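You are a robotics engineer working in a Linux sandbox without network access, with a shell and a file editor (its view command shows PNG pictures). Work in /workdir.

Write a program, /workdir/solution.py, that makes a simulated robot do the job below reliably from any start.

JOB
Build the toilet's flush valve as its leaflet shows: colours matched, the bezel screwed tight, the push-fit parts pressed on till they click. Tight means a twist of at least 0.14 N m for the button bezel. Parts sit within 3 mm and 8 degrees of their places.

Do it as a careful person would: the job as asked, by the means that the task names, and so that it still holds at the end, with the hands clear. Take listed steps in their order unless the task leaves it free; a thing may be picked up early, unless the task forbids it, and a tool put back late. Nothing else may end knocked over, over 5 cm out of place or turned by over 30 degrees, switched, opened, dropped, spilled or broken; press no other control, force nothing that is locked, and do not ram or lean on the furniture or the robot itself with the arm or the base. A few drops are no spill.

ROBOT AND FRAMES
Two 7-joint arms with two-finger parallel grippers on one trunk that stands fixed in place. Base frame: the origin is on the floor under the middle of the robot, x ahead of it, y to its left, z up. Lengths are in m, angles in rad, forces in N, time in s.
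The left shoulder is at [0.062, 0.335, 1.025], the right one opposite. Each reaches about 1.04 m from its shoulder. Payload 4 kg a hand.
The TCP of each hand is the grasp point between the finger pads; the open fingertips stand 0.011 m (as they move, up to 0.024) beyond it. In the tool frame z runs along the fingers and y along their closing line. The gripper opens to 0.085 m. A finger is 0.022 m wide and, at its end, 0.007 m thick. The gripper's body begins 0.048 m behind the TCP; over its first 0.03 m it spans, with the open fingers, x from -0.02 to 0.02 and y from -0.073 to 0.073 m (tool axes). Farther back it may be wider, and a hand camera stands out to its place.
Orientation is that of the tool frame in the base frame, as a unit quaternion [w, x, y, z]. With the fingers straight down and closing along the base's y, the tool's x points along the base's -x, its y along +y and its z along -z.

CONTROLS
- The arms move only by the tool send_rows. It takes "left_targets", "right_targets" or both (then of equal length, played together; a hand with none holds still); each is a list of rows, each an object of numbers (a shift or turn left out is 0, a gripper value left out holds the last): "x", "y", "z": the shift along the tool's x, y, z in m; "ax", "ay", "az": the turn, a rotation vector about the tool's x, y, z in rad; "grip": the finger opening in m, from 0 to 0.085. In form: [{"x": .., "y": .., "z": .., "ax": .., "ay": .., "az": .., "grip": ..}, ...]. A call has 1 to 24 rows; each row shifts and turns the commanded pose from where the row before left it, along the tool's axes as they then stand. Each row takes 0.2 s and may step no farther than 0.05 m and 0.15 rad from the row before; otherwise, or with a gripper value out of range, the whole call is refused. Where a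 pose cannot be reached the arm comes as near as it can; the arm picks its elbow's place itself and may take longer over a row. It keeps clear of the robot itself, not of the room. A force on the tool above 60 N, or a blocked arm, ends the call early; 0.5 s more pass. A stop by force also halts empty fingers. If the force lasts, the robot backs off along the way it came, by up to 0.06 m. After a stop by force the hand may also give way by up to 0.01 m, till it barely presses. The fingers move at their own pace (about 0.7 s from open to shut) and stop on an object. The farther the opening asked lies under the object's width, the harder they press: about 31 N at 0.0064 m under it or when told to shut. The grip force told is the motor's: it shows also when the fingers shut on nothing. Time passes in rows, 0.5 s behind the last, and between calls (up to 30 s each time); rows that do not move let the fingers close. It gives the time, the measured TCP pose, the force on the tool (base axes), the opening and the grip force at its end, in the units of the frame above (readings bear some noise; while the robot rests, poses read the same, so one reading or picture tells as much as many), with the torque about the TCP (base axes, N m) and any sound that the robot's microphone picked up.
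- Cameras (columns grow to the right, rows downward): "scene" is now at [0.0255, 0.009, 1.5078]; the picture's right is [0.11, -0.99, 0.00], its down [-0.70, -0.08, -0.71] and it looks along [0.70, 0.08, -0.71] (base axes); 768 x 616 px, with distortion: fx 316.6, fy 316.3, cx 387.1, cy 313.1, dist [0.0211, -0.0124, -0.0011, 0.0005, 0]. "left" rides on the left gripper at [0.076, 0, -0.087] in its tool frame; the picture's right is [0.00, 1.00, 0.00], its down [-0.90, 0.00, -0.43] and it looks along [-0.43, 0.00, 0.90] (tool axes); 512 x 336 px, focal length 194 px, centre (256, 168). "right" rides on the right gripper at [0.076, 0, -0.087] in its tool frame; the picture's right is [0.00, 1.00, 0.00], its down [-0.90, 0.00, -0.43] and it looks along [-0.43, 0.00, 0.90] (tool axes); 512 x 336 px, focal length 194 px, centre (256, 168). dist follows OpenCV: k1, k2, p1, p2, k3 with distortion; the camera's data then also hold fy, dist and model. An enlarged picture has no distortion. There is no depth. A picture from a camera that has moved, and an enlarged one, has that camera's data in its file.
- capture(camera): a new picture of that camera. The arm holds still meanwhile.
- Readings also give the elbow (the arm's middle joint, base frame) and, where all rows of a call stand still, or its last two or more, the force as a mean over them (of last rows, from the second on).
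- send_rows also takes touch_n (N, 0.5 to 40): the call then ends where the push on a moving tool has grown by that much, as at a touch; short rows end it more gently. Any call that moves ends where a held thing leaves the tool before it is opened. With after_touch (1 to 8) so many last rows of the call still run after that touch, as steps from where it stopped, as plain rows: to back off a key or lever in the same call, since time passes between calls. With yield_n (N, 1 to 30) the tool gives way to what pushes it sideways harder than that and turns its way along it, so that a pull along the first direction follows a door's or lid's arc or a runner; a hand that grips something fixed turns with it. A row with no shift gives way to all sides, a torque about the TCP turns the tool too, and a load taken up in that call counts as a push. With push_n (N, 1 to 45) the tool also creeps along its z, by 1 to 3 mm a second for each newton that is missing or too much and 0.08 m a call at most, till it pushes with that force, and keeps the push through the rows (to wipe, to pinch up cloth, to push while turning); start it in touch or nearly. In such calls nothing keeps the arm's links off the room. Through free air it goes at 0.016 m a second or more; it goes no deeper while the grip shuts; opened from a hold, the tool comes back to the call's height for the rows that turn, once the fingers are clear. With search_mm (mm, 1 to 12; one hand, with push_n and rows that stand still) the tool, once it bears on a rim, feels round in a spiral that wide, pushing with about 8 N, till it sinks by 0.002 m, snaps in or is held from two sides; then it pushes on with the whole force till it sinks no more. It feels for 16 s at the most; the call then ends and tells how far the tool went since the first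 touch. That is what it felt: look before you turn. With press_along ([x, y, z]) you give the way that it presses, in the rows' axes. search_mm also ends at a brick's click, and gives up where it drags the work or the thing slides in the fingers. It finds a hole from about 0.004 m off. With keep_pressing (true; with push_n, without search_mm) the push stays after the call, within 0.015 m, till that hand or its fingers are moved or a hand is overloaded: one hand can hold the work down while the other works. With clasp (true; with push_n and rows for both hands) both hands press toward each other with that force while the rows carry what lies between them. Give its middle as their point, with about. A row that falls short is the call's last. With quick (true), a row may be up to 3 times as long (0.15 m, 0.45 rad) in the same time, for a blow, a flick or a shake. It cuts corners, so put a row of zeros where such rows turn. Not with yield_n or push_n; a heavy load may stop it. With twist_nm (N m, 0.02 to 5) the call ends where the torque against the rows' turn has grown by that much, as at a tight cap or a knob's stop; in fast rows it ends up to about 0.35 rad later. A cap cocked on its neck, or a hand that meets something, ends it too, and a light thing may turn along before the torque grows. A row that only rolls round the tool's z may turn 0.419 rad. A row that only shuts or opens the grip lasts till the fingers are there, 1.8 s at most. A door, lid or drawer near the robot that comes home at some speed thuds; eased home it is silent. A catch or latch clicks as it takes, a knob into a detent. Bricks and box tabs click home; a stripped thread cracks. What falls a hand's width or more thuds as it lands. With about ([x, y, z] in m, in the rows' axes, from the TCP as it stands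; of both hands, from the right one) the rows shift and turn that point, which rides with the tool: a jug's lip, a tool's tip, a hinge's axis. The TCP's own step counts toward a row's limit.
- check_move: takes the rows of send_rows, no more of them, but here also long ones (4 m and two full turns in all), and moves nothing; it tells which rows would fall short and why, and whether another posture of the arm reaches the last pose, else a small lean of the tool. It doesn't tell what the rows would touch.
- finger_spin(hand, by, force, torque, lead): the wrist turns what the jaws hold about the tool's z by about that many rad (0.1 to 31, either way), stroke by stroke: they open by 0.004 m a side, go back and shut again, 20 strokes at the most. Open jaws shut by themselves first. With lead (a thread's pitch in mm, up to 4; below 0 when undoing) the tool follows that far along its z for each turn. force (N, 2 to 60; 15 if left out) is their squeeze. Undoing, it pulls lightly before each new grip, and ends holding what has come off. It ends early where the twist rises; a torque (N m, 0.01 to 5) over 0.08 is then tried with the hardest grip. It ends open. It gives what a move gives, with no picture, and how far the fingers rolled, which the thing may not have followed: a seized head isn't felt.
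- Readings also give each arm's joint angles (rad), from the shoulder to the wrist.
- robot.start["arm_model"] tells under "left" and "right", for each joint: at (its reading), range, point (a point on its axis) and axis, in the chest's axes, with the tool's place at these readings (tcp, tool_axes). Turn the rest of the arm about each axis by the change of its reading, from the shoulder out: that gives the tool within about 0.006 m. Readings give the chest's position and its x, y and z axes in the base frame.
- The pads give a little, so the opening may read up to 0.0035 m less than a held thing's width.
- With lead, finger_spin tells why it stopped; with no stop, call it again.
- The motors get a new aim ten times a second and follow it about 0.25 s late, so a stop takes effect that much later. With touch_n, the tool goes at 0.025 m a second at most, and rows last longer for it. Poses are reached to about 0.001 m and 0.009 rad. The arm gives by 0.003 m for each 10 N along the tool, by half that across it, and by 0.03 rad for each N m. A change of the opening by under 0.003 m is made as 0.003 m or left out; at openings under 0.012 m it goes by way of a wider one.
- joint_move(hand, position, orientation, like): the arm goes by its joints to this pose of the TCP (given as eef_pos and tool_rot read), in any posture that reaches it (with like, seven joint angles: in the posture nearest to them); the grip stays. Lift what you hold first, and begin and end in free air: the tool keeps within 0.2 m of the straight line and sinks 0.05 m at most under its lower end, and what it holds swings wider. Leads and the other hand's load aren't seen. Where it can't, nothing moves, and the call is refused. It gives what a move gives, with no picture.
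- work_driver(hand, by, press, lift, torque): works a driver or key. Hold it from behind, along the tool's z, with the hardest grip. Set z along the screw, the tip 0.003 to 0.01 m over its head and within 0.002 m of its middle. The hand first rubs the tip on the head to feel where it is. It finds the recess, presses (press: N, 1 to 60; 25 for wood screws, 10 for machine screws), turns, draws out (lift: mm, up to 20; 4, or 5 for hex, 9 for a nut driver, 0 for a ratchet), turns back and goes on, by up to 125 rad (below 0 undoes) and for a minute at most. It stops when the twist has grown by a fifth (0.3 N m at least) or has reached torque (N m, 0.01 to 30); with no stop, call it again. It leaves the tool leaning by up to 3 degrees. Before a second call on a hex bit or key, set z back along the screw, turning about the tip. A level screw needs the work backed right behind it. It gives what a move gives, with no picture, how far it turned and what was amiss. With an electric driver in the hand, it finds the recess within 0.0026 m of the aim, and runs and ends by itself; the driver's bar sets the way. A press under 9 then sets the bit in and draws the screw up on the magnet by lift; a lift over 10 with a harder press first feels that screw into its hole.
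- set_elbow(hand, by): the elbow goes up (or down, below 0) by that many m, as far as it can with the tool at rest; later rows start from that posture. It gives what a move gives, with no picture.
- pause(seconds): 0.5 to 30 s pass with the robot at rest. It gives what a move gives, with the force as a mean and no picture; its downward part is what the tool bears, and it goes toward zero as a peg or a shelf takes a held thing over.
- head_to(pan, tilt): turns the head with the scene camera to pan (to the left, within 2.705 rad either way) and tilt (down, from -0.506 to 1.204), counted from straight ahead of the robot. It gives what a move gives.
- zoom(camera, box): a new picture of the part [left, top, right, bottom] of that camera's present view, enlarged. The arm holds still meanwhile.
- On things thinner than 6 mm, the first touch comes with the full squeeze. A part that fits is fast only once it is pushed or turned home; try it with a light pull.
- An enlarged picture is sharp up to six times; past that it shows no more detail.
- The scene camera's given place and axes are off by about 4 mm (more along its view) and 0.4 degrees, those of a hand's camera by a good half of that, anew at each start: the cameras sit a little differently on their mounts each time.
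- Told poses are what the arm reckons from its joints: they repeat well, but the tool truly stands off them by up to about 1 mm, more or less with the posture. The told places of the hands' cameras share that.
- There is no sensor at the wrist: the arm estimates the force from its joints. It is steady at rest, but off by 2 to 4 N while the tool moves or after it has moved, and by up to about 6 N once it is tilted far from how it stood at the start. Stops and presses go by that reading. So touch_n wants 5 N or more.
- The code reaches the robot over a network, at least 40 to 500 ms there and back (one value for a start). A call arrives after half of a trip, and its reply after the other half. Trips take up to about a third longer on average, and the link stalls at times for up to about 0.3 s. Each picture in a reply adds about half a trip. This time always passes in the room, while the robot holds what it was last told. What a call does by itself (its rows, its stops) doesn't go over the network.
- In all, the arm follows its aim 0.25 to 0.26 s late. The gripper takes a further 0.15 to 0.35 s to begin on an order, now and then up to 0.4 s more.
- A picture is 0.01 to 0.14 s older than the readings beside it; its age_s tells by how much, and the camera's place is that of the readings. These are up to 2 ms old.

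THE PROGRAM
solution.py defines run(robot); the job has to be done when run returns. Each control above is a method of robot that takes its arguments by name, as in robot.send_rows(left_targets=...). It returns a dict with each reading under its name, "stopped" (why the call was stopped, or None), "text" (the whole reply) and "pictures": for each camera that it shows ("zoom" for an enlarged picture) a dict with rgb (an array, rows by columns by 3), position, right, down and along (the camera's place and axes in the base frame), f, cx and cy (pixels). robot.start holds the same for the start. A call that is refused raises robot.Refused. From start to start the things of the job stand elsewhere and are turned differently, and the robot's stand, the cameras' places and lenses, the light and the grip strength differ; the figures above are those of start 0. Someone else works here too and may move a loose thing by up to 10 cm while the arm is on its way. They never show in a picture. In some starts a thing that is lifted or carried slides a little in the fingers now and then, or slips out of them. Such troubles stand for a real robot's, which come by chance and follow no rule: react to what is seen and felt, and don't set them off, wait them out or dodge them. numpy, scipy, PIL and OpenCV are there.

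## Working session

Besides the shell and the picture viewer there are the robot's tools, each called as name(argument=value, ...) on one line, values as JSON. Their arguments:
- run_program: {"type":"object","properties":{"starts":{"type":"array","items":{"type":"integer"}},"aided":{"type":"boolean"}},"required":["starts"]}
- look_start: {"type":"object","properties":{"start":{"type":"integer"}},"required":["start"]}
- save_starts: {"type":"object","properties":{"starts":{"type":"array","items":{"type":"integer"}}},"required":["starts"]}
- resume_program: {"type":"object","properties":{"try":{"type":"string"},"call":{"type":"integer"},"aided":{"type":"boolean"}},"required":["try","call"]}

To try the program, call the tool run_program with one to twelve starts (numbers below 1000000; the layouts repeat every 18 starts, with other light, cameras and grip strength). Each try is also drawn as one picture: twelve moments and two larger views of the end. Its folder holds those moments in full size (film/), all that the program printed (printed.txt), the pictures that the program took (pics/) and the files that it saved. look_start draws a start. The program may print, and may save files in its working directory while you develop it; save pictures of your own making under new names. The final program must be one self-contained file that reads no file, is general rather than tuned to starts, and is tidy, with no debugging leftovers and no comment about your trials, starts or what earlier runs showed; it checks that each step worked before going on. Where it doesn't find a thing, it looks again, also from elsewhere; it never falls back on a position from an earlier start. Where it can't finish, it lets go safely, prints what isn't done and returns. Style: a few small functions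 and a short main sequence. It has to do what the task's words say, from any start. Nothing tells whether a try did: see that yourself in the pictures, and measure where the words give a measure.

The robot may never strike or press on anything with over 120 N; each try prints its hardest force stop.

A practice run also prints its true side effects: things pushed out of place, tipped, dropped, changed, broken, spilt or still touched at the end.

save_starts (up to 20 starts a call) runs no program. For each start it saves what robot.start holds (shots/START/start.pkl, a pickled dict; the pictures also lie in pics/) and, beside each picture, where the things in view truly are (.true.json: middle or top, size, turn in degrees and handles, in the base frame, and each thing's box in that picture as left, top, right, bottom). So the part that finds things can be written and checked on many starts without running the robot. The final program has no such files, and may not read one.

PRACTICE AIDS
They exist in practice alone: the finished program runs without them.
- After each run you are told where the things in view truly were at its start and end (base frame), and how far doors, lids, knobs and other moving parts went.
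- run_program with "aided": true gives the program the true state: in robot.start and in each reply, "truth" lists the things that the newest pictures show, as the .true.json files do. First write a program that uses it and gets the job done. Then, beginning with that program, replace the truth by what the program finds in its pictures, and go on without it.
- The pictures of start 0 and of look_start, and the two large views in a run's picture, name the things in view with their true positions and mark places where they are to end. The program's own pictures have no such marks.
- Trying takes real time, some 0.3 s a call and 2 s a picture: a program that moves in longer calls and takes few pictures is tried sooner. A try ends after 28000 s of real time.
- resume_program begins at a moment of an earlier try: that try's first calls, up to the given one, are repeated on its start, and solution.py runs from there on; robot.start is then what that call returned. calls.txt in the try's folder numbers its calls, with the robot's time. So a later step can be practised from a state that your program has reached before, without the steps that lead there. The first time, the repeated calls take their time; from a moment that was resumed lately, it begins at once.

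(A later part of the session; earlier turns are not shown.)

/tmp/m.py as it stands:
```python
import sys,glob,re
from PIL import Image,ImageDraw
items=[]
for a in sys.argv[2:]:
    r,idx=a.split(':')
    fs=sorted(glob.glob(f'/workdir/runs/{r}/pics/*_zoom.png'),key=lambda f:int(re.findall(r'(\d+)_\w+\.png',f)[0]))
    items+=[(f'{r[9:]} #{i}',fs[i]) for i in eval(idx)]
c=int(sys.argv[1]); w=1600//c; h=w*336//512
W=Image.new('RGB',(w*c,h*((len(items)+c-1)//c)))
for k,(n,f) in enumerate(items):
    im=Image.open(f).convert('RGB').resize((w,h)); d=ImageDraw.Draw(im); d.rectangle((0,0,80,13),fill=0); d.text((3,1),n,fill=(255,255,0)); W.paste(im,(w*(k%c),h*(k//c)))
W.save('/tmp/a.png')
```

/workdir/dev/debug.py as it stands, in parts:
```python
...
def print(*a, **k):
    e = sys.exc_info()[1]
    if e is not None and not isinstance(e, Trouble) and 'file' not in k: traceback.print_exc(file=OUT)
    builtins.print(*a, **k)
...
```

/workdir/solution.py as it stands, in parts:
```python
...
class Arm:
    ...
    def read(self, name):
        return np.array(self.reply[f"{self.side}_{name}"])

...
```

View /tmp/a.png

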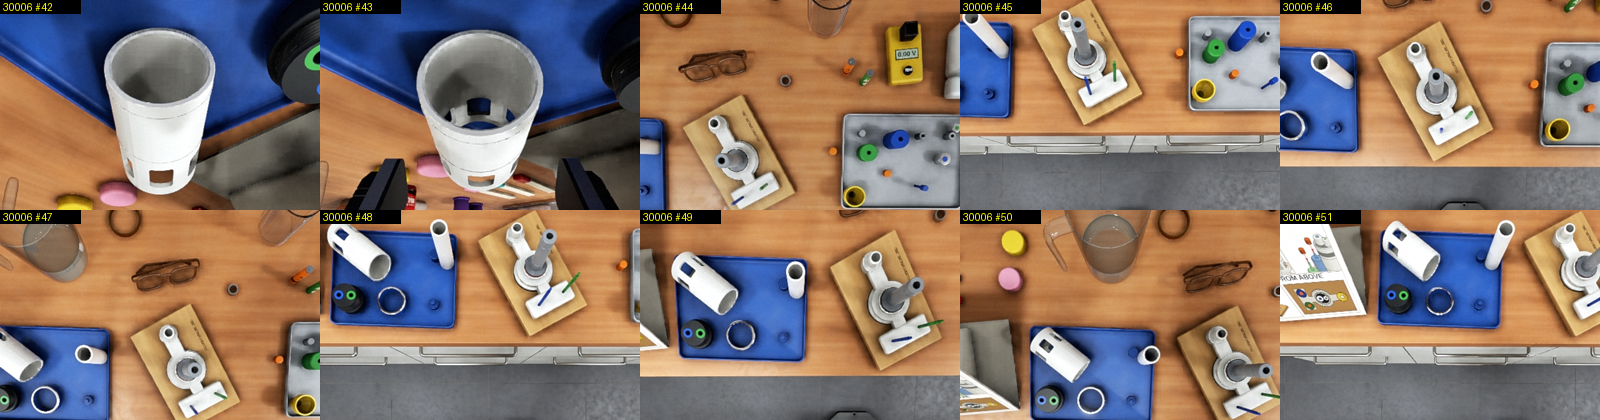

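run_program(starts=[31015,32006,33015,35015,36006])

```text
start 31015: the program ran to its end; ended at 1341 s after 852 calls; force stops 0; side effects: none; picture: runs/080_start31015/film.png
truly, at the start (base frame, m): flush valve outlet middle [0.603, -0.017, 0.876], turned 100.0 degrees; seal washer middle [0.571, 0.212, 0.843], turned -93.0 degrees; lift piston middle [0.652, 0.269, 0.873], turned 178.0 degrees; blue float middle [0.669, -0.31, 0.854], turned -90.0 degrees; blue push rod middle [0.674, -0.453, 0.852], turned -166.0 degrees; green float middle [0.681, -0.185, 0.843], turned 37.0 degrees; green push rod middle [0.523, -0.268, 0.852], turned -109.0 degrees; valve cage middle [0.691, 0.386, 0.882], turned 146.0 degrees; valve head middle [0.567, 0.395, 0.849], turned 62.0 degrees; button bezel middle [0.576, 0.297, 0.841], turned -93.0 degrees; overflow tube middle [0.673, 0.206, 0.879], turned -93.0 degrees; overflow funnel middle [0.674, -0.248, 0.85], turned -90.0 degrees; float stop middle [0.561, -0.201, 0.834], turned 82.0 degrees; float stop middle [0.592, -0.288, 0.838], turned -67.0 degrees; large flush button middle [0.531, -0.386, 0.842], turned 30.0 degrees; small flush button middle [0.631, -0.353, 0.842], turned -50.0 degrees
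truly, at the end (base frame, m): flush valve outlet middle [0.604, -0.018, 0.876], turned 100.0 degrees; seal washer middle [0.604, -0.018, 0.86], turned -153.0 degrees; lift piston middle [0.603, -0.018, 0.904], turned 178.0 degrees; blue float middle [0.588, -0.092, 0.88], turned -68.0 degrees; blue push rod middle [0.604, -0.029, 0.976], turned -114.0 degrees; green float middle [0.643, -0.083, 0.873], turned 47.0 degrees; green push rod middle [0.601, -0.005, 0.976], turned -96.0 degrees; valve cage middle [0.604, -0.018, 0.908], turned 84.0 degrees; valve head middle [0.603, -0.018, 0.967], turned 95.0 degrees; button bezel middle [0.603, -0.018, 0.979], turned -123.0 degrees; overflow tube middle [0.59, 0.061, 0.906], turned -174.0 degrees; overflow funnel middle [0.59, 0.061, 0.959], turned 30.0 degrees; float stop middle [0.643, -0.083, 0.923], turned 82.0 degrees; float stop middle [0.588, -0.092, 0.923], turned -28.0 degrees; large flush button middle [0.604, -0.029, 0.994], turned -69.0 degrees; small flush button middle [0.601, -0.005, 0.994], turned 0.0 degrees
The valve is built.

start 32006: the program ran to its end; ended at 1614 s after 854 calls; force stops 0; side effects: none; picture: runs/080_start32006/film.png
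truly, at the start (base frame, m): flush valve outlet middle [0.572, 0.041, 0.876], turned -18.0 degrees; seal washer middle [0.518, 0.258, 0.843], turned -90.0 degrees; lift piston middle [0.643, 0.337, 0.873], turned -11.0 degrees; blue float middle [0.625, -0.267, 0.854], turned -89.0 degrees; blue push rod middle [0.491, -0.28, 0.852], turned 175.0 degrees; green float middle [0.539, -0.253, 0.847], turned -50.0 degrees; green push rod middle [0.485, -0.221, 0.852], turned -153.0 degrees; valve cage middle [0.62, 0.428, 0.882], turned -90.0 degrees; valve head middle [0.518, 0.428, 0.849], turned -90.0 degrees; button bezel middle [0.518, 0.343, 0.841], turned -90.0 degrees; overflow tube middle [0.592, 0.233, 0.879], turned -117.0 degrees; overflow funnel middle [0.63, -0.205, 0.85], turned -89.0 degrees; float stop middle [0.599, -0.133, 0.834], turned 14.0 degrees; float stop middle [0.511, -0.181, 0.838], turned -2.0 degrees; large flush button middle [0.582, -0.328, 0.842], turned 135.0 degrees; small flush button middle [0.587, -0.416, 0.842], turned -54.0 degrees
truly, at the end (base frame, m): flush valve outlet middle [0.572, 0.041, 0.876], turned -18.0 degrees; seal washer middle [0.572, 0.04, 0.86], turned -89.0 degrees; lift piston middle [0.572, 0.04, 0.904], turned -9.0 degrees; blue float middle [0.514, 0.089, 0.88], turned -140.0 degrees; blue push rod middle [0.563, 0.044, 0.976], turned -164.0 degrees; green float middle [0.497, 0.036, 0.873], turned -51.0 degrees; green push rod middle [0.585, 0.036, 0.976], turned -133.0 degrees; valve cage middle [0.572, 0.041, 0.908], turned -160.0 degrees; valve head middle [0.572, 0.041, 0.967], turned -22.0 degrees; button bezel middle [0.572, 0.041, 0.979], turned -121.0 degrees; overflow tube middle [0.648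, 0.016, 0.906], turned -117.0 degrees; overflow funnel middle [0.648, 0.016, 0.959], turned -8.0 degrees; float stop middle [0.496, 0.037, 0.923], turned 14.0 degrees; float stop middle [0.514, 0.09, 0.923], turned 0.0 degrees; large flush button middle [0.563, 0.044, 0.994], turned 166.0 degrees; small flush button middle [0.585, 0.036, 0.994], turned 17.0 degrees
The valve is built.

start 33015: the program ran to its end; ended at 1344 s after 853 calls; force stops 0; side effects: none; picture: runs/080_start33015/film.png
truly, at the start (base frame, m): flush valve outlet middle [0.65, -0.058, 0.876], turned -87.0 degrees; seal washer middle [0.553, 0.17, 0.843], turned -90.0 degrees; lift piston middle [0.637, 0.218, 0.873], turned 93.0 degrees; blue float middle [0.64, -0.374, 0.854], turned -19.0 degrees; blue push rod middle [0.632, -0.42, 0.852], turned 150.0 degrees; green float middle [0.609, -0.3, 0.847], turned -90.0 degrees; green push rod middle [0.526, -0.326, 0.852], turned 154.0 degrees; valve cage middle [0.654, 0.341, 0.882], turned -90.0 degrees; valve head middle [0.552, 0.34, 0.849], turned -90.0 degrees; button bezel middle [0.552, 0.255, 0.841], turned -90.0 degrees; overflow tube middle [0.631, 0.152, 0.879], turned -178.0 degrees; overflow funnel middle [0.59, -0.231, 0.846], turned 173.0 degrees; float stop middle [0.658, -0.243, 0.834], turned -137.0 degrees; float stop middle [0.545, -0.388, 0.838], turned 22.0 degrees; large flush button middle [0.614, -0.494, 0.842], turned 31.0 degrees; small flush button middle [0.701, -0.464, 0.842], turned 86.0 degrees
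truly, at the end (base frame, m): flush valve outlet middle [0.65, -0.059, 0.876], turned -88.0 degrees; seal washer middle [0.65, -0.058, 0.86], turned -87.0 degrees; lift piston middle [0.651, -0.059, 0.904], turned 123.0 degrees; blue float middle [0.676, 0.012, 0.88], turned -48.0 degrees; blue push rod middle [0.65, -0.049, 0.976], turned -148.0 degrees; green float middle [0.62, 0.01, 0.873], turned 162.0 degrees; green push rod middle [0.649, -0.071, 0.976], turned -164.0 degrees; valve cage middle [0.65, -0.059, 0.908], turned -131.0 degrees; valve head middle [0.65, -0.058, 0.967], turned -91.0 degrees; button bezel middle [0.65, -0.058, 0.979], turned -179.0 degrees; overflow tube middle [0.653, -0.138, 0.906], turned -176.0 degrees; overflow funnel middle [0.653, -0.138, 0.959], turned -146.0 degrees; float stop middle [0.62, 0.011, 0.923], turned 126.0 degrees; float stop middle [0.676, 0.012, 0.923], turned 25.0 degrees; large flush button middle [0.65, -0.049, 0.994], turned 164.0 degrees; small flush button middle [0.649, -0.071, 0.994], turned 138.0 degrees
The valve is built.

start 35015: the program ran to its end; ended at 1422 s after 864 calls; force stops 0; side effects: none; picture: runs/080_start35015/film.png
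truly, at the start (base frame, m): flush valve outlet middle [0.589, -0.031, 0.876], turned 113.0 degrees; seal washer middle [0.508, 0.186, 0.843], turned -94.0 degrees; lift piston middle [0.615, 0.265, 0.873], turned -94.0 degrees; blue float middle [0.563, -0.231, 0.85], turned -143.0 degrees; blue push rod middle [0.679, -0.471, 0.833], turned -32.0 degrees; green float middle [0.57, -0.335, 0.847], turned 6.0 degrees; green push rod middle [0.472, -0.508, 0.852], turned -147.0 degrees; valve cage middle [0.62, 0.349, 0.882], turned -94.0 degrees; valve head middle [0.532, 0.349, 0.849], turned 99.0 degrees; button bezel middle [0.513, 0.271, 0.841], turned -94.0 degrees; overflow tube middle [0.623, 0.155, 0.879], turned 0.0 degrees; overflow funnel middle [0.624, -0.34, 0.85], turned 176.0 degrees; float stop middle [0.519, -0.301, 0.838], turned -124.0 degrees; float stop middle [0.588, -0.388, 0.838], turned -34.0 degrees; large flush button middle [0.648, -0.389, 0.842], turned 8.0 degrees; small flush button middle [0.577, -0.472, 0.842], turned 149.0 degrees
truly, at the end (base frame, m): flush valve outlet middle [0.589, -0.032, 0.876], turned 112.0 degrees; seal washer middle [0.589, -0.033, 0.86], turned -179.0 degrees; lift piston middle [0.589, -0.032, 0.904], turned -73.0 degrees; blue float middle [0.59, -0.108, 0.88], turned -140.0 degrees; blue push rod middle [0.593, -0.041, 0.976], turned 37.0 degrees; green float middle [0.641, -0.086, 0.873], turned 129.0 degrees; valve cage middle [0.589, -0.032, 0.908], turned -134.0 degrees; valve head middle [0.589, -0.032, 0.967], turned 109.0 degrees; button bezel middle [0.589, -0.032, 0.979], turned -171.0 degrees; overflow tube middle [0.559, 0.042, 0.906], turned -28.0 degrees; overflow funnel middle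 [0.559, 0.042, 0.959], turned 140.0 degrees; float stop middle [0.59, -0.107, 0.923], turned -81.0 degrees; float stop middle [0.642, -0.086, 0.923], turned 70.0 degrees; large flush button middle [0.593, -0.041, 0.994], turned -50.0 degrees; small flush button middle [0.584, -0.019, 0.994], turned -9.0 degrees; flush valve leaflet middle [0.556, 0.63, 0.961], turned -90.0 degrees
The valve is built.

start 36006: the program ran to its end; ended at 1858 s after 1124 calls; force stops 0; side effects: none; picture: runs/080_start36006/film.png
truly, at the start (base frame, m): flush valve outlet middle [0.658, 0.195, 0.876], turned 16.0 degrees; seal washer middle [0.637, 0.382, 0.843], turned -90.0 degrees; lift piston middle [0.719, 0.47, 0.873], turned -20.0 degrees; blue float middle [0.698, -0.189, 0.854], turned 163.0 degrees; blue push rod middle [0.594, -0.132, 0.852], turned 132.0 degrees; green float middle [0.695, -0.033, 0.843], turned -99.0 degrees; green push rod middle [0.696, -0.314, 0.852], turned 92.0 degrees; valve cage middle [0.738, 0.552, 0.882], turned -90.0 degrees; valve head middle [0.636, 0.552, 0.849], turned -90.0 degrees; button bezel middle [0.637, 0.467, 0.841], turned -90.0 degrees; overflow tube middle [0.722, 0.356, 0.846], turned 92.0 degrees; overflow funnel middle [0.724, -0.098, 0.85], turned -90.0 degrees; float stop middle [0.67, -0.084, 0.838], turned 95.0 degrees; float stop middle [0.596, -0.035, 0.834], turned 88.0 degrees; large flush button middle [0.667, -0.277, 0.842], turned -127.0 degrees; small flush button middle [0.578, -0.2, 0.842], turned -79.0 degrees
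truly, at the end (base frame, m): flush valve outlet middle [0.658, 0.196, 0.876], turned 16.0 degrees; lift piston middle [0.658, 0.196, 0.904], turned -25.0 degrees; blue float middle [0.583, 0.204, 0.88], turned -100.0 degrees; blue push rod middle [0.647, 0.192, 0.976], turned 120.0 degrees; green float middle [0.598, 0.15, 0.873], turned -124.0 degrees; green push rod middle [0.671, 0.198, 0.976], turned 153.0 degrees; valve cage middle [0.658, 0.196, 0.908], turned -96.0 degrees; valve head middle [0.658, 0.196, 0.967], turned 14.0 degrees; button bezel middle [0.658, 0.196, 0.979], turned -57.0 degrees; overflow tube middle [0.735, 0.218, 0.906], turned 106.0 degrees; overflow funnel middle [0.735, 0.218, 0.959], turned 7.0 degrees; float stop middle [0.583, 0.203, 0.923], turned 102.0 degrees; float stop middle [0.598, 0.149, 0.923], turned 55.0 degrees; large flush button middle [0.647, 0.192, 0.994], turned -11.0 degrees; small flush button middle [0.671, 0.198, 0.994], turned -73.0 degrees
tube: it is not where it was seen
The valve is built.
```

```bash
cd /workdir && python - <<'E'
import numpy as np
# end truth as reported: jig(x,y,yaw), head yaw, then parts (x,y,z)
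D={
30006:((.667,.155,28),25,dict(washer=(.667,.154,.86),piston=(.667,.155,.904),bf=(.592,.146,.88),br=(.658,.15,.976),gf=(.618,.097,.873),gr=(.68,.161,.976),cage=(.667,.155,.908),head=(.667,.154,.967),bezel=(.667,.154,.979),tube=(.737,.193,.906),funnel=(.737,.193,.959),sb=(.592,.146,.923),sg=(.618,.097,.923),lb=(.658,.15,.994),smb=(.68,.161,.994))),
34006:((.619,.051,85),81,dict(washer=(.619,.052,.86),piston=(.618,.052,.904),bf=(.585,-.015,.88),br=(.617,.041,.976),gf=(.64,-.02,.873),gr=(.62,.065,.976),cage=(.619,.051,.908),head=(.619,.051,.967),bezel=(.619,.051,.979),tube=(.625,.131,.906),funnel=(.625,.131,.959),sb=(.585,-.016,.923),sg=(.641,-.021,.923),lb=(.617,.041,.994),smb=(.62,.065,.994))),
39015:((.604,.029,73),70,dict(washer=(.603,.029,.86),piston=(.604,.028,.904),bf=(.557,-.03,.88),br=(.6,.02,.976),gf=(.611,-.046,.873),gr=(.608,.042,.976),cage=(.604,.029,.908),head=(.604,.029,.967),bezel=(.604,.029,.979),tube=(.627,.106,.906),funnel=(.627,.106,.959),sb=(.557,-.03,.923),sg=(.61,-.046,.923),lb=(.6,.02,.994),smb=(.608,.042,.994))),
40006:((.666,.044,171),167,dict(washer=(.666,.044,.86),piston=(.665,.044,.904),bf=(.731,.006,.88),br=(.676,.042,.976),gf=(.739,.06,.873),gr=(.653,.048,.976),cage=(.666,.044,.908),head=(.666,.044,.967),bezel=(.666,.044,.979),tube=(.587,.057,.906),funnel=(.587,.057,.959),sb=(.731,.006,.923),lb=(.676,.042,.994),smb=(.653,.048,.994))),
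41015:((.638,.054,98),94,dict(washer=(.639,.053,.86),piston=(.639,.054,.904),bf=(.62,-.019,.88),br=(.639,.043,.976),gf=(.676,-.011,.873),gr=(.637,.067,.976),cage=(.638,.054,.908),head=(.638,.054,.967),bezel=(.638,.054,.979),tube=(.627,.133,.906),funnel=(.627,.133,.959),sb=(.62,-.019,.923),sg=(.676,-.011,.923),lb=(.639,.043,.994),smb=(.637,.067,.994))),
31015:((.604,-.018,100),95,dict(washer=(.604,-.018,.86),piston=(.603,-.018,.904),bf=(.588,-.092,.88),br=(.604,-.029,.976),gf=(.643,-.083,.873),gr=(.601,-.005,.976),cage=(.604,-.018,.908),head=(.603,-.018,.967),bezel=(.603,-.018,.979),tube=(.59,.061,.906),funnel=(.59,.061,.959),sg=(.643,-.083,.923),sb=(.588,-.092,.923),lb=(.604,-.029,.994),smb=(.601,-.005,.994))),
32006:((.572,.041,-18),-22,dict(washer=(.572,.04,.86),piston=(.572,.04,.904),bf=(.514,.089,.88),br=(.563,.044,.976),gf=(.497,.036,.873),gr=(.585,.036,.976),cage=(.572,.041,.908),head=(.572,.041,.967),bezel=(.572,.041,.979),tube=(.648,.016,.906),funnel=(.648,.016,.959),sg=(.496,.037,.923),sb=(.514,.09,.923),lb=(.563,.044,.994),smb=(.585,.036,.994))),
33015:((.65,-.059,-88),-91,dict(washer=(.65,-.058,.86),piston=(.651,-.059,.904),bf=(.676,.012,.88),br=(.65,-.049,.976),gf=(.62,.01,.873),gr=(.649,-.071,.976),cage=(.65,-.059,.908),head=(.65,-.058,.967),bezel=(.65,-.058,.979),tube=(.653,-.138,.906),funnel=(.653,-.138,.959),sg=(.62,.011,.923),sb=(.676,.012,.923),lb=(.65,-.049,.994),smb=(.649,-.071,.994))),
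35015:((.589,-.032,112),109,dict(washer=(.589,-.033,.86),piston=(.589,-.032,.904),bf=(.59,-.108,.88),br=(.593,-.041,.976),gf=(.641,-.086,.873),cage=(.589,-.032,.908),head=(.589,-.032,.967),bezel=(.589,-.032,.979),tube=(.559,.042,.906),funnel=(.559,.042,.959),sb=(.59,-.107,.923),sg=(.642,-.086,.923),lb=(.593,-.041,.994),smb=(.584,-.019,.994))),
36006:((.658,.196,16),14,dict(piston=(.658,.196,.904),bf=(.583,.204,.88),br=(.647,.192,.976),gf=(.598,.15,.873),gr=(.671,.198,.976),cage=(.658,.196,.908),head=(.658,.196,.967),bezel=(.658,.196,.979),tube=(.735,.218,.906),funnel=(.735,.218,.959),sb=(.583,.203,.923),sg=(.598,.149,.923),lb=(.647,.192,.994),smb=(.671,.198,.994)))}
S=dict(washer=(0,0,860),piston=(0,0,904),cage=(0,0,908),head=(0,0,967),bezel=(0,0,979),br=(-10.7,0,976),gr=(13.3,0,976),lb=(-10.7,0,994),smb=(13.3,0,994),bf=(-70,28,880),gf=(-70,-28,873),sb=(-70,28,923),sg=(-70,-28,923),tube=(80,0,906),funnel=(80,0,959))
for s,((x,y,a),h,P) in D.items():
    c,n=np.cos(np.radians(a)),np.sin(np.radians(a))
    e={k:np.linalg.norm(np.array(p)*1e3-[x*1e3+c*S[k][0]-n*S[k][1],y*1e3+n*S[k][0]+c*S[k][1],S[k][2]]) for k,p in P.items()}
    k=max(e,key=e.get); print(s,'worst',k,round(e[k],1),'mm; head',h-a,'deg; unlisted',set(S)-set(P))
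E
awk '$4=="zoom"{n++} END{print n}' runs/080_start35015/calls.txt; python /tmp/m.py 6 "080_start36006:list(range(29,35))" "080_start35015:list(range(-78,-54))"
```

```text
30006 worst gr 1.3 mm; head -3 deg; unlisted set()
34006 worst gf 1.4 mm; head -4 deg; unlisted set()
39015 worst br 1.5 mm; head -3 deg; unlisted set()
40006 worst gr 1.9 mm; head -4 deg; unlisted {'sg'}
41015 worst washer 1.4 mm; head -4 deg; unlisted set()
31015 worst br 1.9 mm; head -5 deg; unlisted set()
32006 worst sg 1.3 mm; head -4 deg; unlisted set()
33015 worst gr 2.0 mm; head -3 deg; unlisted set()
35015 worst washer 1.0 mm; head -3 deg; unlisted {'gr'}
36006 worst gr 1.7 mm; head -2 deg; unlisted {'washer'}
177
```

View /tmp/a.png

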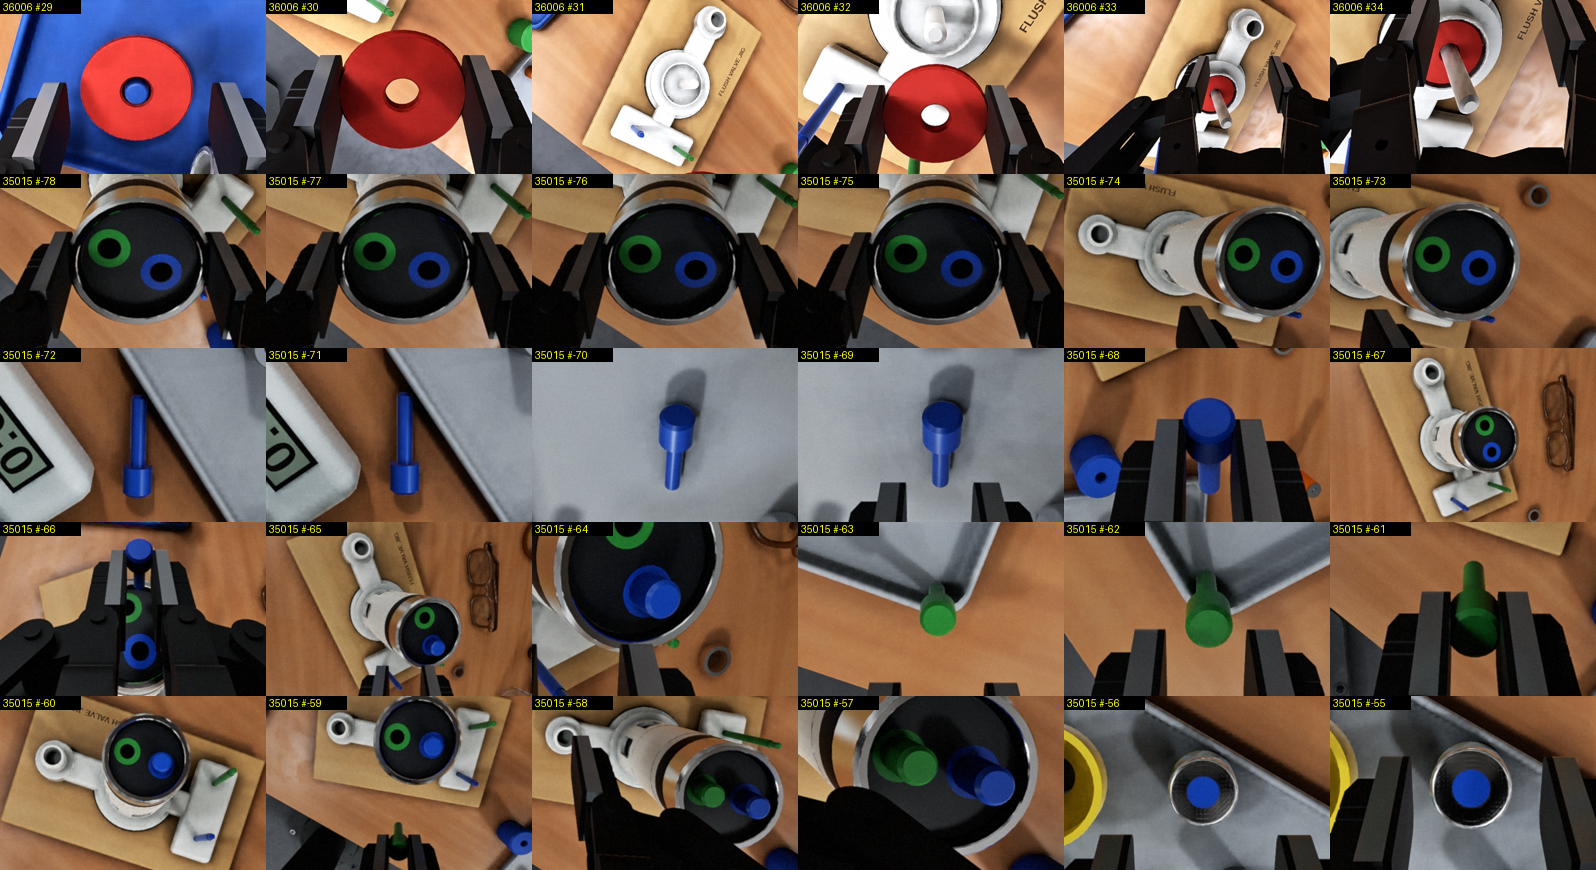

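```bash
cd /workdir && python - <<'E'
import ast,re,collections
src=open('solution.py').read(); t=ast.parse(src)
words=collections.Counter(re.findall(r'\w+',src))
names=[n.name for n in ast.walk(t) if isinstance(n,(ast.FunctionDef,ast.ClassDef))]
names+=[x.id for n in t.body if isinstance(n,ast.Assign) for tg in n.targets for x in ast.walk(tg) if isinstance(x,ast.Name)]
names+=[a.asname or a.name for n in t.body if isinstance(n,(ast.Import,ast.ImportFrom)) for a in n.names]
print('used once:',[n for n in names if words[n]<2])
print('longest line',max(map(len,src.splitlines())),'lines',src.count('\n'))
E
grep -n "open(\|pickle\|truth\|imwrite\|imread\|np.load\|np.save\|sleep\|print(" solution.py; grep -n -i "trial\|earlier run\|start [0-9]\|debug\|TODO:" solution.py; cmp solution.py runs/080_start36006/solution.py && echo same
```

```text
used once: ['__call__']
longest line 119 lines 1764
1742:            print(f"{name}: {trouble}")
1764:    print(f"Not done: {', '.join(step.name for step in bench.todo)}." if bench.todo else "The valve is built.")
1757:    while going and bench.todo:
same
```

run_program(starts=[37015,38006,42006,43015,47015])

```text
start 37015: the program ran to its end; ended at 2598 s after 1293 calls; force stops 0; side effects: none; picture: runs/081_start37015/film.png
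truly, at the start (base frame, m): flush valve outlet middle [0.587, 0.135, 0.876], turned 179.0 degrees; seal washer middle [0.509, 0.3, 0.843], turned -90.0 degrees; lift piston middle [0.626, 0.354, 0.873], turned -156.0 degrees; blue float middle [0.6, -0.213, 0.854], turned -88.0 degrees; blue push rod middle [0.563, -0.34, 0.852], turned 170.0 degrees; green float middle [0.539, -0.155, 0.847], turned -88.0 degrees; green push rod middle [0.488, -0.274, 0.852], turned 7.0 degrees; valve cage middle [0.61, 0.47, 0.882], turned -90.0 degrees; valve head middle [0.49, 0.479, 0.849], turned 46.0 degrees; button bezel middle [0.511, 0.367, 0.841], turned -4.0 degrees; overflow tube middle [0.611, 0.3, 0.879], turned -90.0 degrees; overflow funnel middle [0.604, -0.151, 0.85], turned -88.0 degrees; float stop middle [0.514, -0.087, 0.834], turned -150.0 degrees; float stop middle [0.497, -0.214, 0.838], turned -23.0 degrees; large flush button middle [0.538, -0.255, 0.842], turned -65.0 degrees; small flush button middle [0.637, -0.333, 0.842], turned 68.0 degrees
truly, at the end (base frame, m): flush valve outlet middle [0.587, 0.135, 0.876], turned 179.0 degrees; seal washer middle [0.588, 0.135, 0.86], turned -86.0 degrees; lift piston middle [0.588, 0.135, 0.904], turned -157.0 degrees; blue float middle [0.657, 0.106, 0.88], turned 70.0 degrees; blue push rod middle [0.597, 0.135, 0.976], turned -76.0 degrees; green float middle [0.528, 0.012, 0.846], turned 0.0 degrees; green push rod middle [0.574, 0.136, 0.976], turned 75.0 degrees; valve cage middle [0.587, 0.135, 0.908], turned -92.0 degrees; valve head middle [0.587, 0.135, 0.967], turned 176.0 degrees; button bezel middle [0.587, 0.135, 0.979], turned -3.0 degrees; overflow tube middle [0.611, 0.3, 0.879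], turned -90.0 degrees; overflow funnel middle [0.604, -0.151, 0.85], turned -88.0 degrees; float stop middle [0.514, -0.087, 0.834], turned -150.0 degrees; float stop middle [0.497, -0.214, 0.838], turned -23.0 degrees; large flush button middle [0.597, 0.135, 0.994], turned -86.0 degrees; small flush button middle [0.574, 0.136, 0.994], turned 107.0 degrees
green float: the fingers do not hold it
green float: it is not where it was seen
green float: it is not where it was seen
green float: it is not where it was seen
green float: it is nowhere to be seen
green float: it is not where it was seen
green float: it is nowhere to be seen
green float: it is not where it was seen
Not done: green float, stop of the blue float, stop of the green float, tube, funnel.

start 38006: the program ran to its end; ended at 1488 s after 890 calls; force stops 0; side effects: none; picture: runs/081_start38006/film.png
truly, at the start (base frame, m): flush valve outlet middle [0.631, 0.126, 0.876], turned -87.0 degrees; seal washer middle [0.581, 0.323, 0.843], turned -85.0 degrees; lift piston middle [0.697, 0.389, 0.873], turned -138.0 degrees; blue float middle [0.653, -0.08, 0.85], turned 37.0 degrees; blue push rod middle [0.707, -0.317, 0.852], turned -58.0 degrees; green float middle [0.623, -0.163, 0.847], turned -92.0 degrees; green push rod middle [0.616, -0.343, 0.852], turned -83.0 degrees; valve cage middle [0.668, 0.501, 0.882], turned -85.0 degrees; valve head middle [0.566, 0.492, 0.849], turned -85.0 degrees; button bezel middle [0.595, 0.41, 0.841], turned 94.0 degrees; overflow tube middle [0.682, 0.331, 0.879], turned -85.0 degrees; overflow funnel middle [0.616, -0.221, 0.85], turned -14.0 degrees; float stop middle [0.671, -0.149, 0.838], turned -27.0 degrees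; float stop middle [0.582, -0.149, 0.838], turned 51.0 degrees; large flush button middle [0.545, -0.277, 0.842], turned 21.0 degrees; small flush button middle [0.675, -0.313, 0.842], turned 75.0 degrees
truly, at the end (base frame, m): flush valve outlet middle [0.632, 0.126, 0.876], turned -87.0 degrees; seal washer middle [0.632, 0.125, 0.86], turned -85.0 degrees; lift piston middle [0.631, 0.126, 0.904], turned -145.0 degrees; blue float middle [0.656, 0.196, 0.88], turned 21.0 degrees; blue push rod middle [0.631, 0.136, 0.976], turned 55.0 degrees; green float middle [0.6, 0.194, 0.873], turned -84.0 degrees; green push rod middle [0.631, 0.111, 0.976], turned -35.0 degrees; valve cage middle [0.632, 0.126, 0.908], turned -96.0 degrees; valve head middle [0.631, 0.125, 0.967], turned -92.0 degrees; button bezel middle [0.631, 0.125, 0.979], turned 137.0 degrees; overflow tube middle [0.636, 0.046, 0.906], turned -82.0 degrees; overflow funnel middle [0.636, 0.046, 0.959], turned 49.0 degrees; float stop middle [0.656, 0.197, 0.923], turned -23.0 degrees; float stop middle [0.6, 0.194, 0.923], turned 57.0 degrees; large flush button middle [0.631, 0.136, 0.994], turned -17.0 degrees; small flush button middle [0.631, 0.111, 0.994], turned -123.0 degrees
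The valve is built.

start 42006: the program ran to its end; ended at 1591 s after 988 calls; force stops 0; side effects: none; picture: runs/081_start42006/film.png
truly, at the start (base frame, m): flush valve outlet middle [0.515, -0.033, 0.876], turned -129.0 degrees; seal washer middle [0.478, 0.187, 0.843], turned -91.0 degrees; lift piston middle [0.566, 0.248, 0.873], turned -42.0 degrees; blue float middle [0.574, -0.386, 0.854], turned -90.0 degrees; blue push rod middle [0.524, -0.396, 0.852], turned 40.0 degrees; green float middle [0.518, -0.24, 0.843], turned 100.0 degrees; green push rod middle [0.448, -0.415, 0.852], turned -109.0 degrees; valve cage middle [0.582, 0.356, 0.882], turned -91.0 degrees; valve head middle [0.48, 0.357, 0.849], turned -91.0 degrees; button bezel middle [0.479, 0.272, 0.841], turned -91.0 degrees; overflow tube middle [0.58, 0.186, 0.879], turned -91.0 degrees; overflow funnel middle [0.463, -0.23, 0.846], turned 86.0 degrees; float stop middle [0.526, -0.353, 0.838], turned -57.0 degrees; float stop middle [0.46, -0.367, 0.838], turned -39.0 degrees; large flush button middle [0.523, -0.507, 0.842], turned 0.0 degrees; small flush button middle [0.457, -0.502, 0.842], turned 165.0 degrees
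truly, at the end (base frame, m): flush valve outlet middle [0.515, -0.033, 0.876], turned -129.0 degrees; seal washer middle [0.515, -0.033, 0.86], turned -87.0 degrees; lift piston middle [0.515, -0.034, 0.904], turned -126.0 degrees; blue float middle [0.581, 0.004, 0.88], turned -145.0 degrees; green float middle [0.536, 0.039, 0.873], turned -178.0 degrees; valve cage middle [0.515, -0.033, 0.908], turned -91.0 degrees; valve head middle [0.515, -0.034, 0.967], turned -131.0 degrees; button bezel middle [0.515, -0.034, 0.979], turned -108.0 degrees; overflow tube middle [0.465, -0.095, 0.906], turned -79.0 degrees; overflow funnel middle [0.465, -0.095, 0.959], turned 142.0 degrees; float stop middle [0.537, 0.039, 0.923], turned -21.0 degrees; float stop middle [0.581, 0.004, 0.923], turned -74.0 degrees; large flush button middle [0.522, -0.025, 0.994], turned 136.0 degrees; small flush button middle [0.507, -0.044, 0.994], turned 137.0 degrees; valve fittings tray middle [0.515, -0.396, 0.84], turned -89.0 degrees; flush valve leaflet middle [0.521, 0.658, 0.961], turned -86.0 degrees
large button: it is not where it was seen
The valve is built.

start 43015: the program ran to its end; ended at 1832 s after 943 calls; force stops 0; side effects: none; picture: runs/081_start43015/film.png
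truly, at the start (base frame, m): flush valve outlet middle [0.661, 0.098, 0.876], turned -174.0 degrees; seal washer middle [0.631, 0.324, 0.843], turned -87.0 degrees; lift piston middle [0.702, 0.39, 0.873], turned 102.0 degrees; blue float middle [0.667, -0.083, 0.85], turned 108.0 degrees; blue push rod middle [0.637, -0.247, 0.852], turned 159.0 degrees; green float middle [0.597, -0.086, 0.843], turned 178.0 degrees; green push rod middle [0.691, -0.295, 0.852], turned -143.0 degrees; valve cage middle [0.723, 0.5, 0.882], turned -87.0 degrees; valve head middle [0.63, 0.511, 0.849], turned -83.0 degrees; button bezel middle [0.613, 0.411, 0.841], turned -85.0 degrees; overflow tube middle [0.733, 0.33, 0.879], turned -87.0 degrees; overflow funnel middle [0.691, -0.222, 0.85], turned 176.0 degrees; float stop middle [0.595, -0.141, 0.838], turned -24.0 degrees; float stop middle [0.629, -0.205, 0.838], turned 46.0 degrees; large flush button middle [0.583, -0.283, 0.842], turned 22.0 degrees; small flush button middle [0.582, -0.182, 0.842], turned 62.0 degrees
truly, at the end (base frame, m): flush valve outlet middle [0.66, 0.098, 0.876], turned -174.0 degrees; seal washer middle [0.66, 0.098, 0.86], turned -92.0 degrees; lift piston middle [0.661, 0.098, 0.904], turned 100.0 degrees; blue float middle [0.733, 0.076, 0.88], turned 100.0 degrees; blue push rod middle [0.67, 0.098, 0.976], turned -158.0 degrees; green float middle [0.727, 0.132, 0.873], turned -96.0 degrees; green push rod middle [0.647, 0.097, 0.976], turned -99.0 degrees; valve cage middle [0.66, 0.098, 0.908], turned -94.0 degrees; valve head middle [0.66, 0.098, 0.967], turned -178.0 degrees; button bezel middle [0.66, 0.098, 0.979], turned -79.0 degrees; overflow tube middle [0.581, 0.09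, 0.906], turned -91.0 degrees; overflow funnel middle [0.581, 0.09, 0.959], turned -155.0 degrees; float stop middle [0.727, 0.132, 0.923], turned 3.0 degrees; float stop middle [0.733, 0.077, 0.923], turned -154.0 degrees; large flush button middle [0.67, 0.098, 0.994], turned 107.0 degrees; small flush button middle [0.647, 0.097, 0.994], turned 78.0 degrees
head: it is not where it was seen
The valve is built.

start 47015: the program ran to its end; ended at 1463 s after 888 calls; force stops 0; side effects: none; picture: runs/081_start47015/film.png
truly, at the start (base frame, m): flush valve outlet middle [0.704, 0.047, 0.876], turned 99.0 degrees; seal washer middle [0.612, 0.272, 0.843], turned -84.0 degrees; lift piston middle [0.706, 0.367, 0.873], turned -84.0 degrees; blue float middle [0.716, -0.241, 0.854], turned 84.0 degrees; blue push rod middle [0.593, -0.372, 0.852], turned -144.0 degrees; green float middle [0.602, -0.278, 0.847], turned -28.0 degrees; green push rod middle [0.644, -0.375, 0.852], turned 52.0 degrees; valve cage middle [0.677, 0.46, 0.86], turned 67.0 degrees; valve head middle [0.596, 0.442, 0.849], turned -84.0 degrees; button bezel middle [0.621, 0.356, 0.841], turned 171.0 degrees; overflow tube middle [0.737, 0.321, 0.879], turned -163.0 degrees; overflow funnel middle [0.716, -0.133, 0.846], turned 36.0 degrees; float stop middle [0.657, -0.267, 0.838], turned 136.0 degrees; float stop middle [0.607, -0.177, 0.838], turned -125.0 degrees; large flush button middle [0.691, -0.376, 0.842], turned 7.0 degrees; small flush button middle [0.642, -0.409, 0.842], turned -11.0 degrees
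truly, at the end (base frame, m): flush valve outlet middle [0.704, 0.047, 0.876], turned 98.0 degrees; seal washer middle [0.704, 0.047, 0.86], turned -26.0 degrees; lift piston middle [0.705, 0.046, 0.904], turned -76.0 degrees; blue float middle [0.686, -0.026, 0.88], turned 53.0 degrees; blue push rod middle [0.706, 0.036, 0.976], turned 172.0 degrees; green float middle [0.742, -0.018, 0.873], turned 59.0 degrees; green push rod middle [0.703, 0.06, 0.976], turned 151.0 degrees; valve cage middle [0.704, 0.047, 0.908], turned 105.0 degrees; valve head middle [0.704, 0.047, 0.967], turned 96.0 degrees; button bezel middle [0.704, 0.047, 0.979], turned -159.0 degrees; overflow tube middle [0.693, 0.126, 0.906], turned 126.0 degrees; overflow funnel middle [0.693, 0.126, 0.959], turned 95.0 degrees; float stop middle [0.742, -0.018, 0.923], turned 126.0 degrees; float stop middle [0.687, -0.026, 0.923], turned -33.0 degrees; large flush button middle [0.706, 0.036, 0.994], turned 96.0 degrees; small flush button middle [0.703, 0.06, 0.994], turned 148.0 degrees
The valve is built.
```

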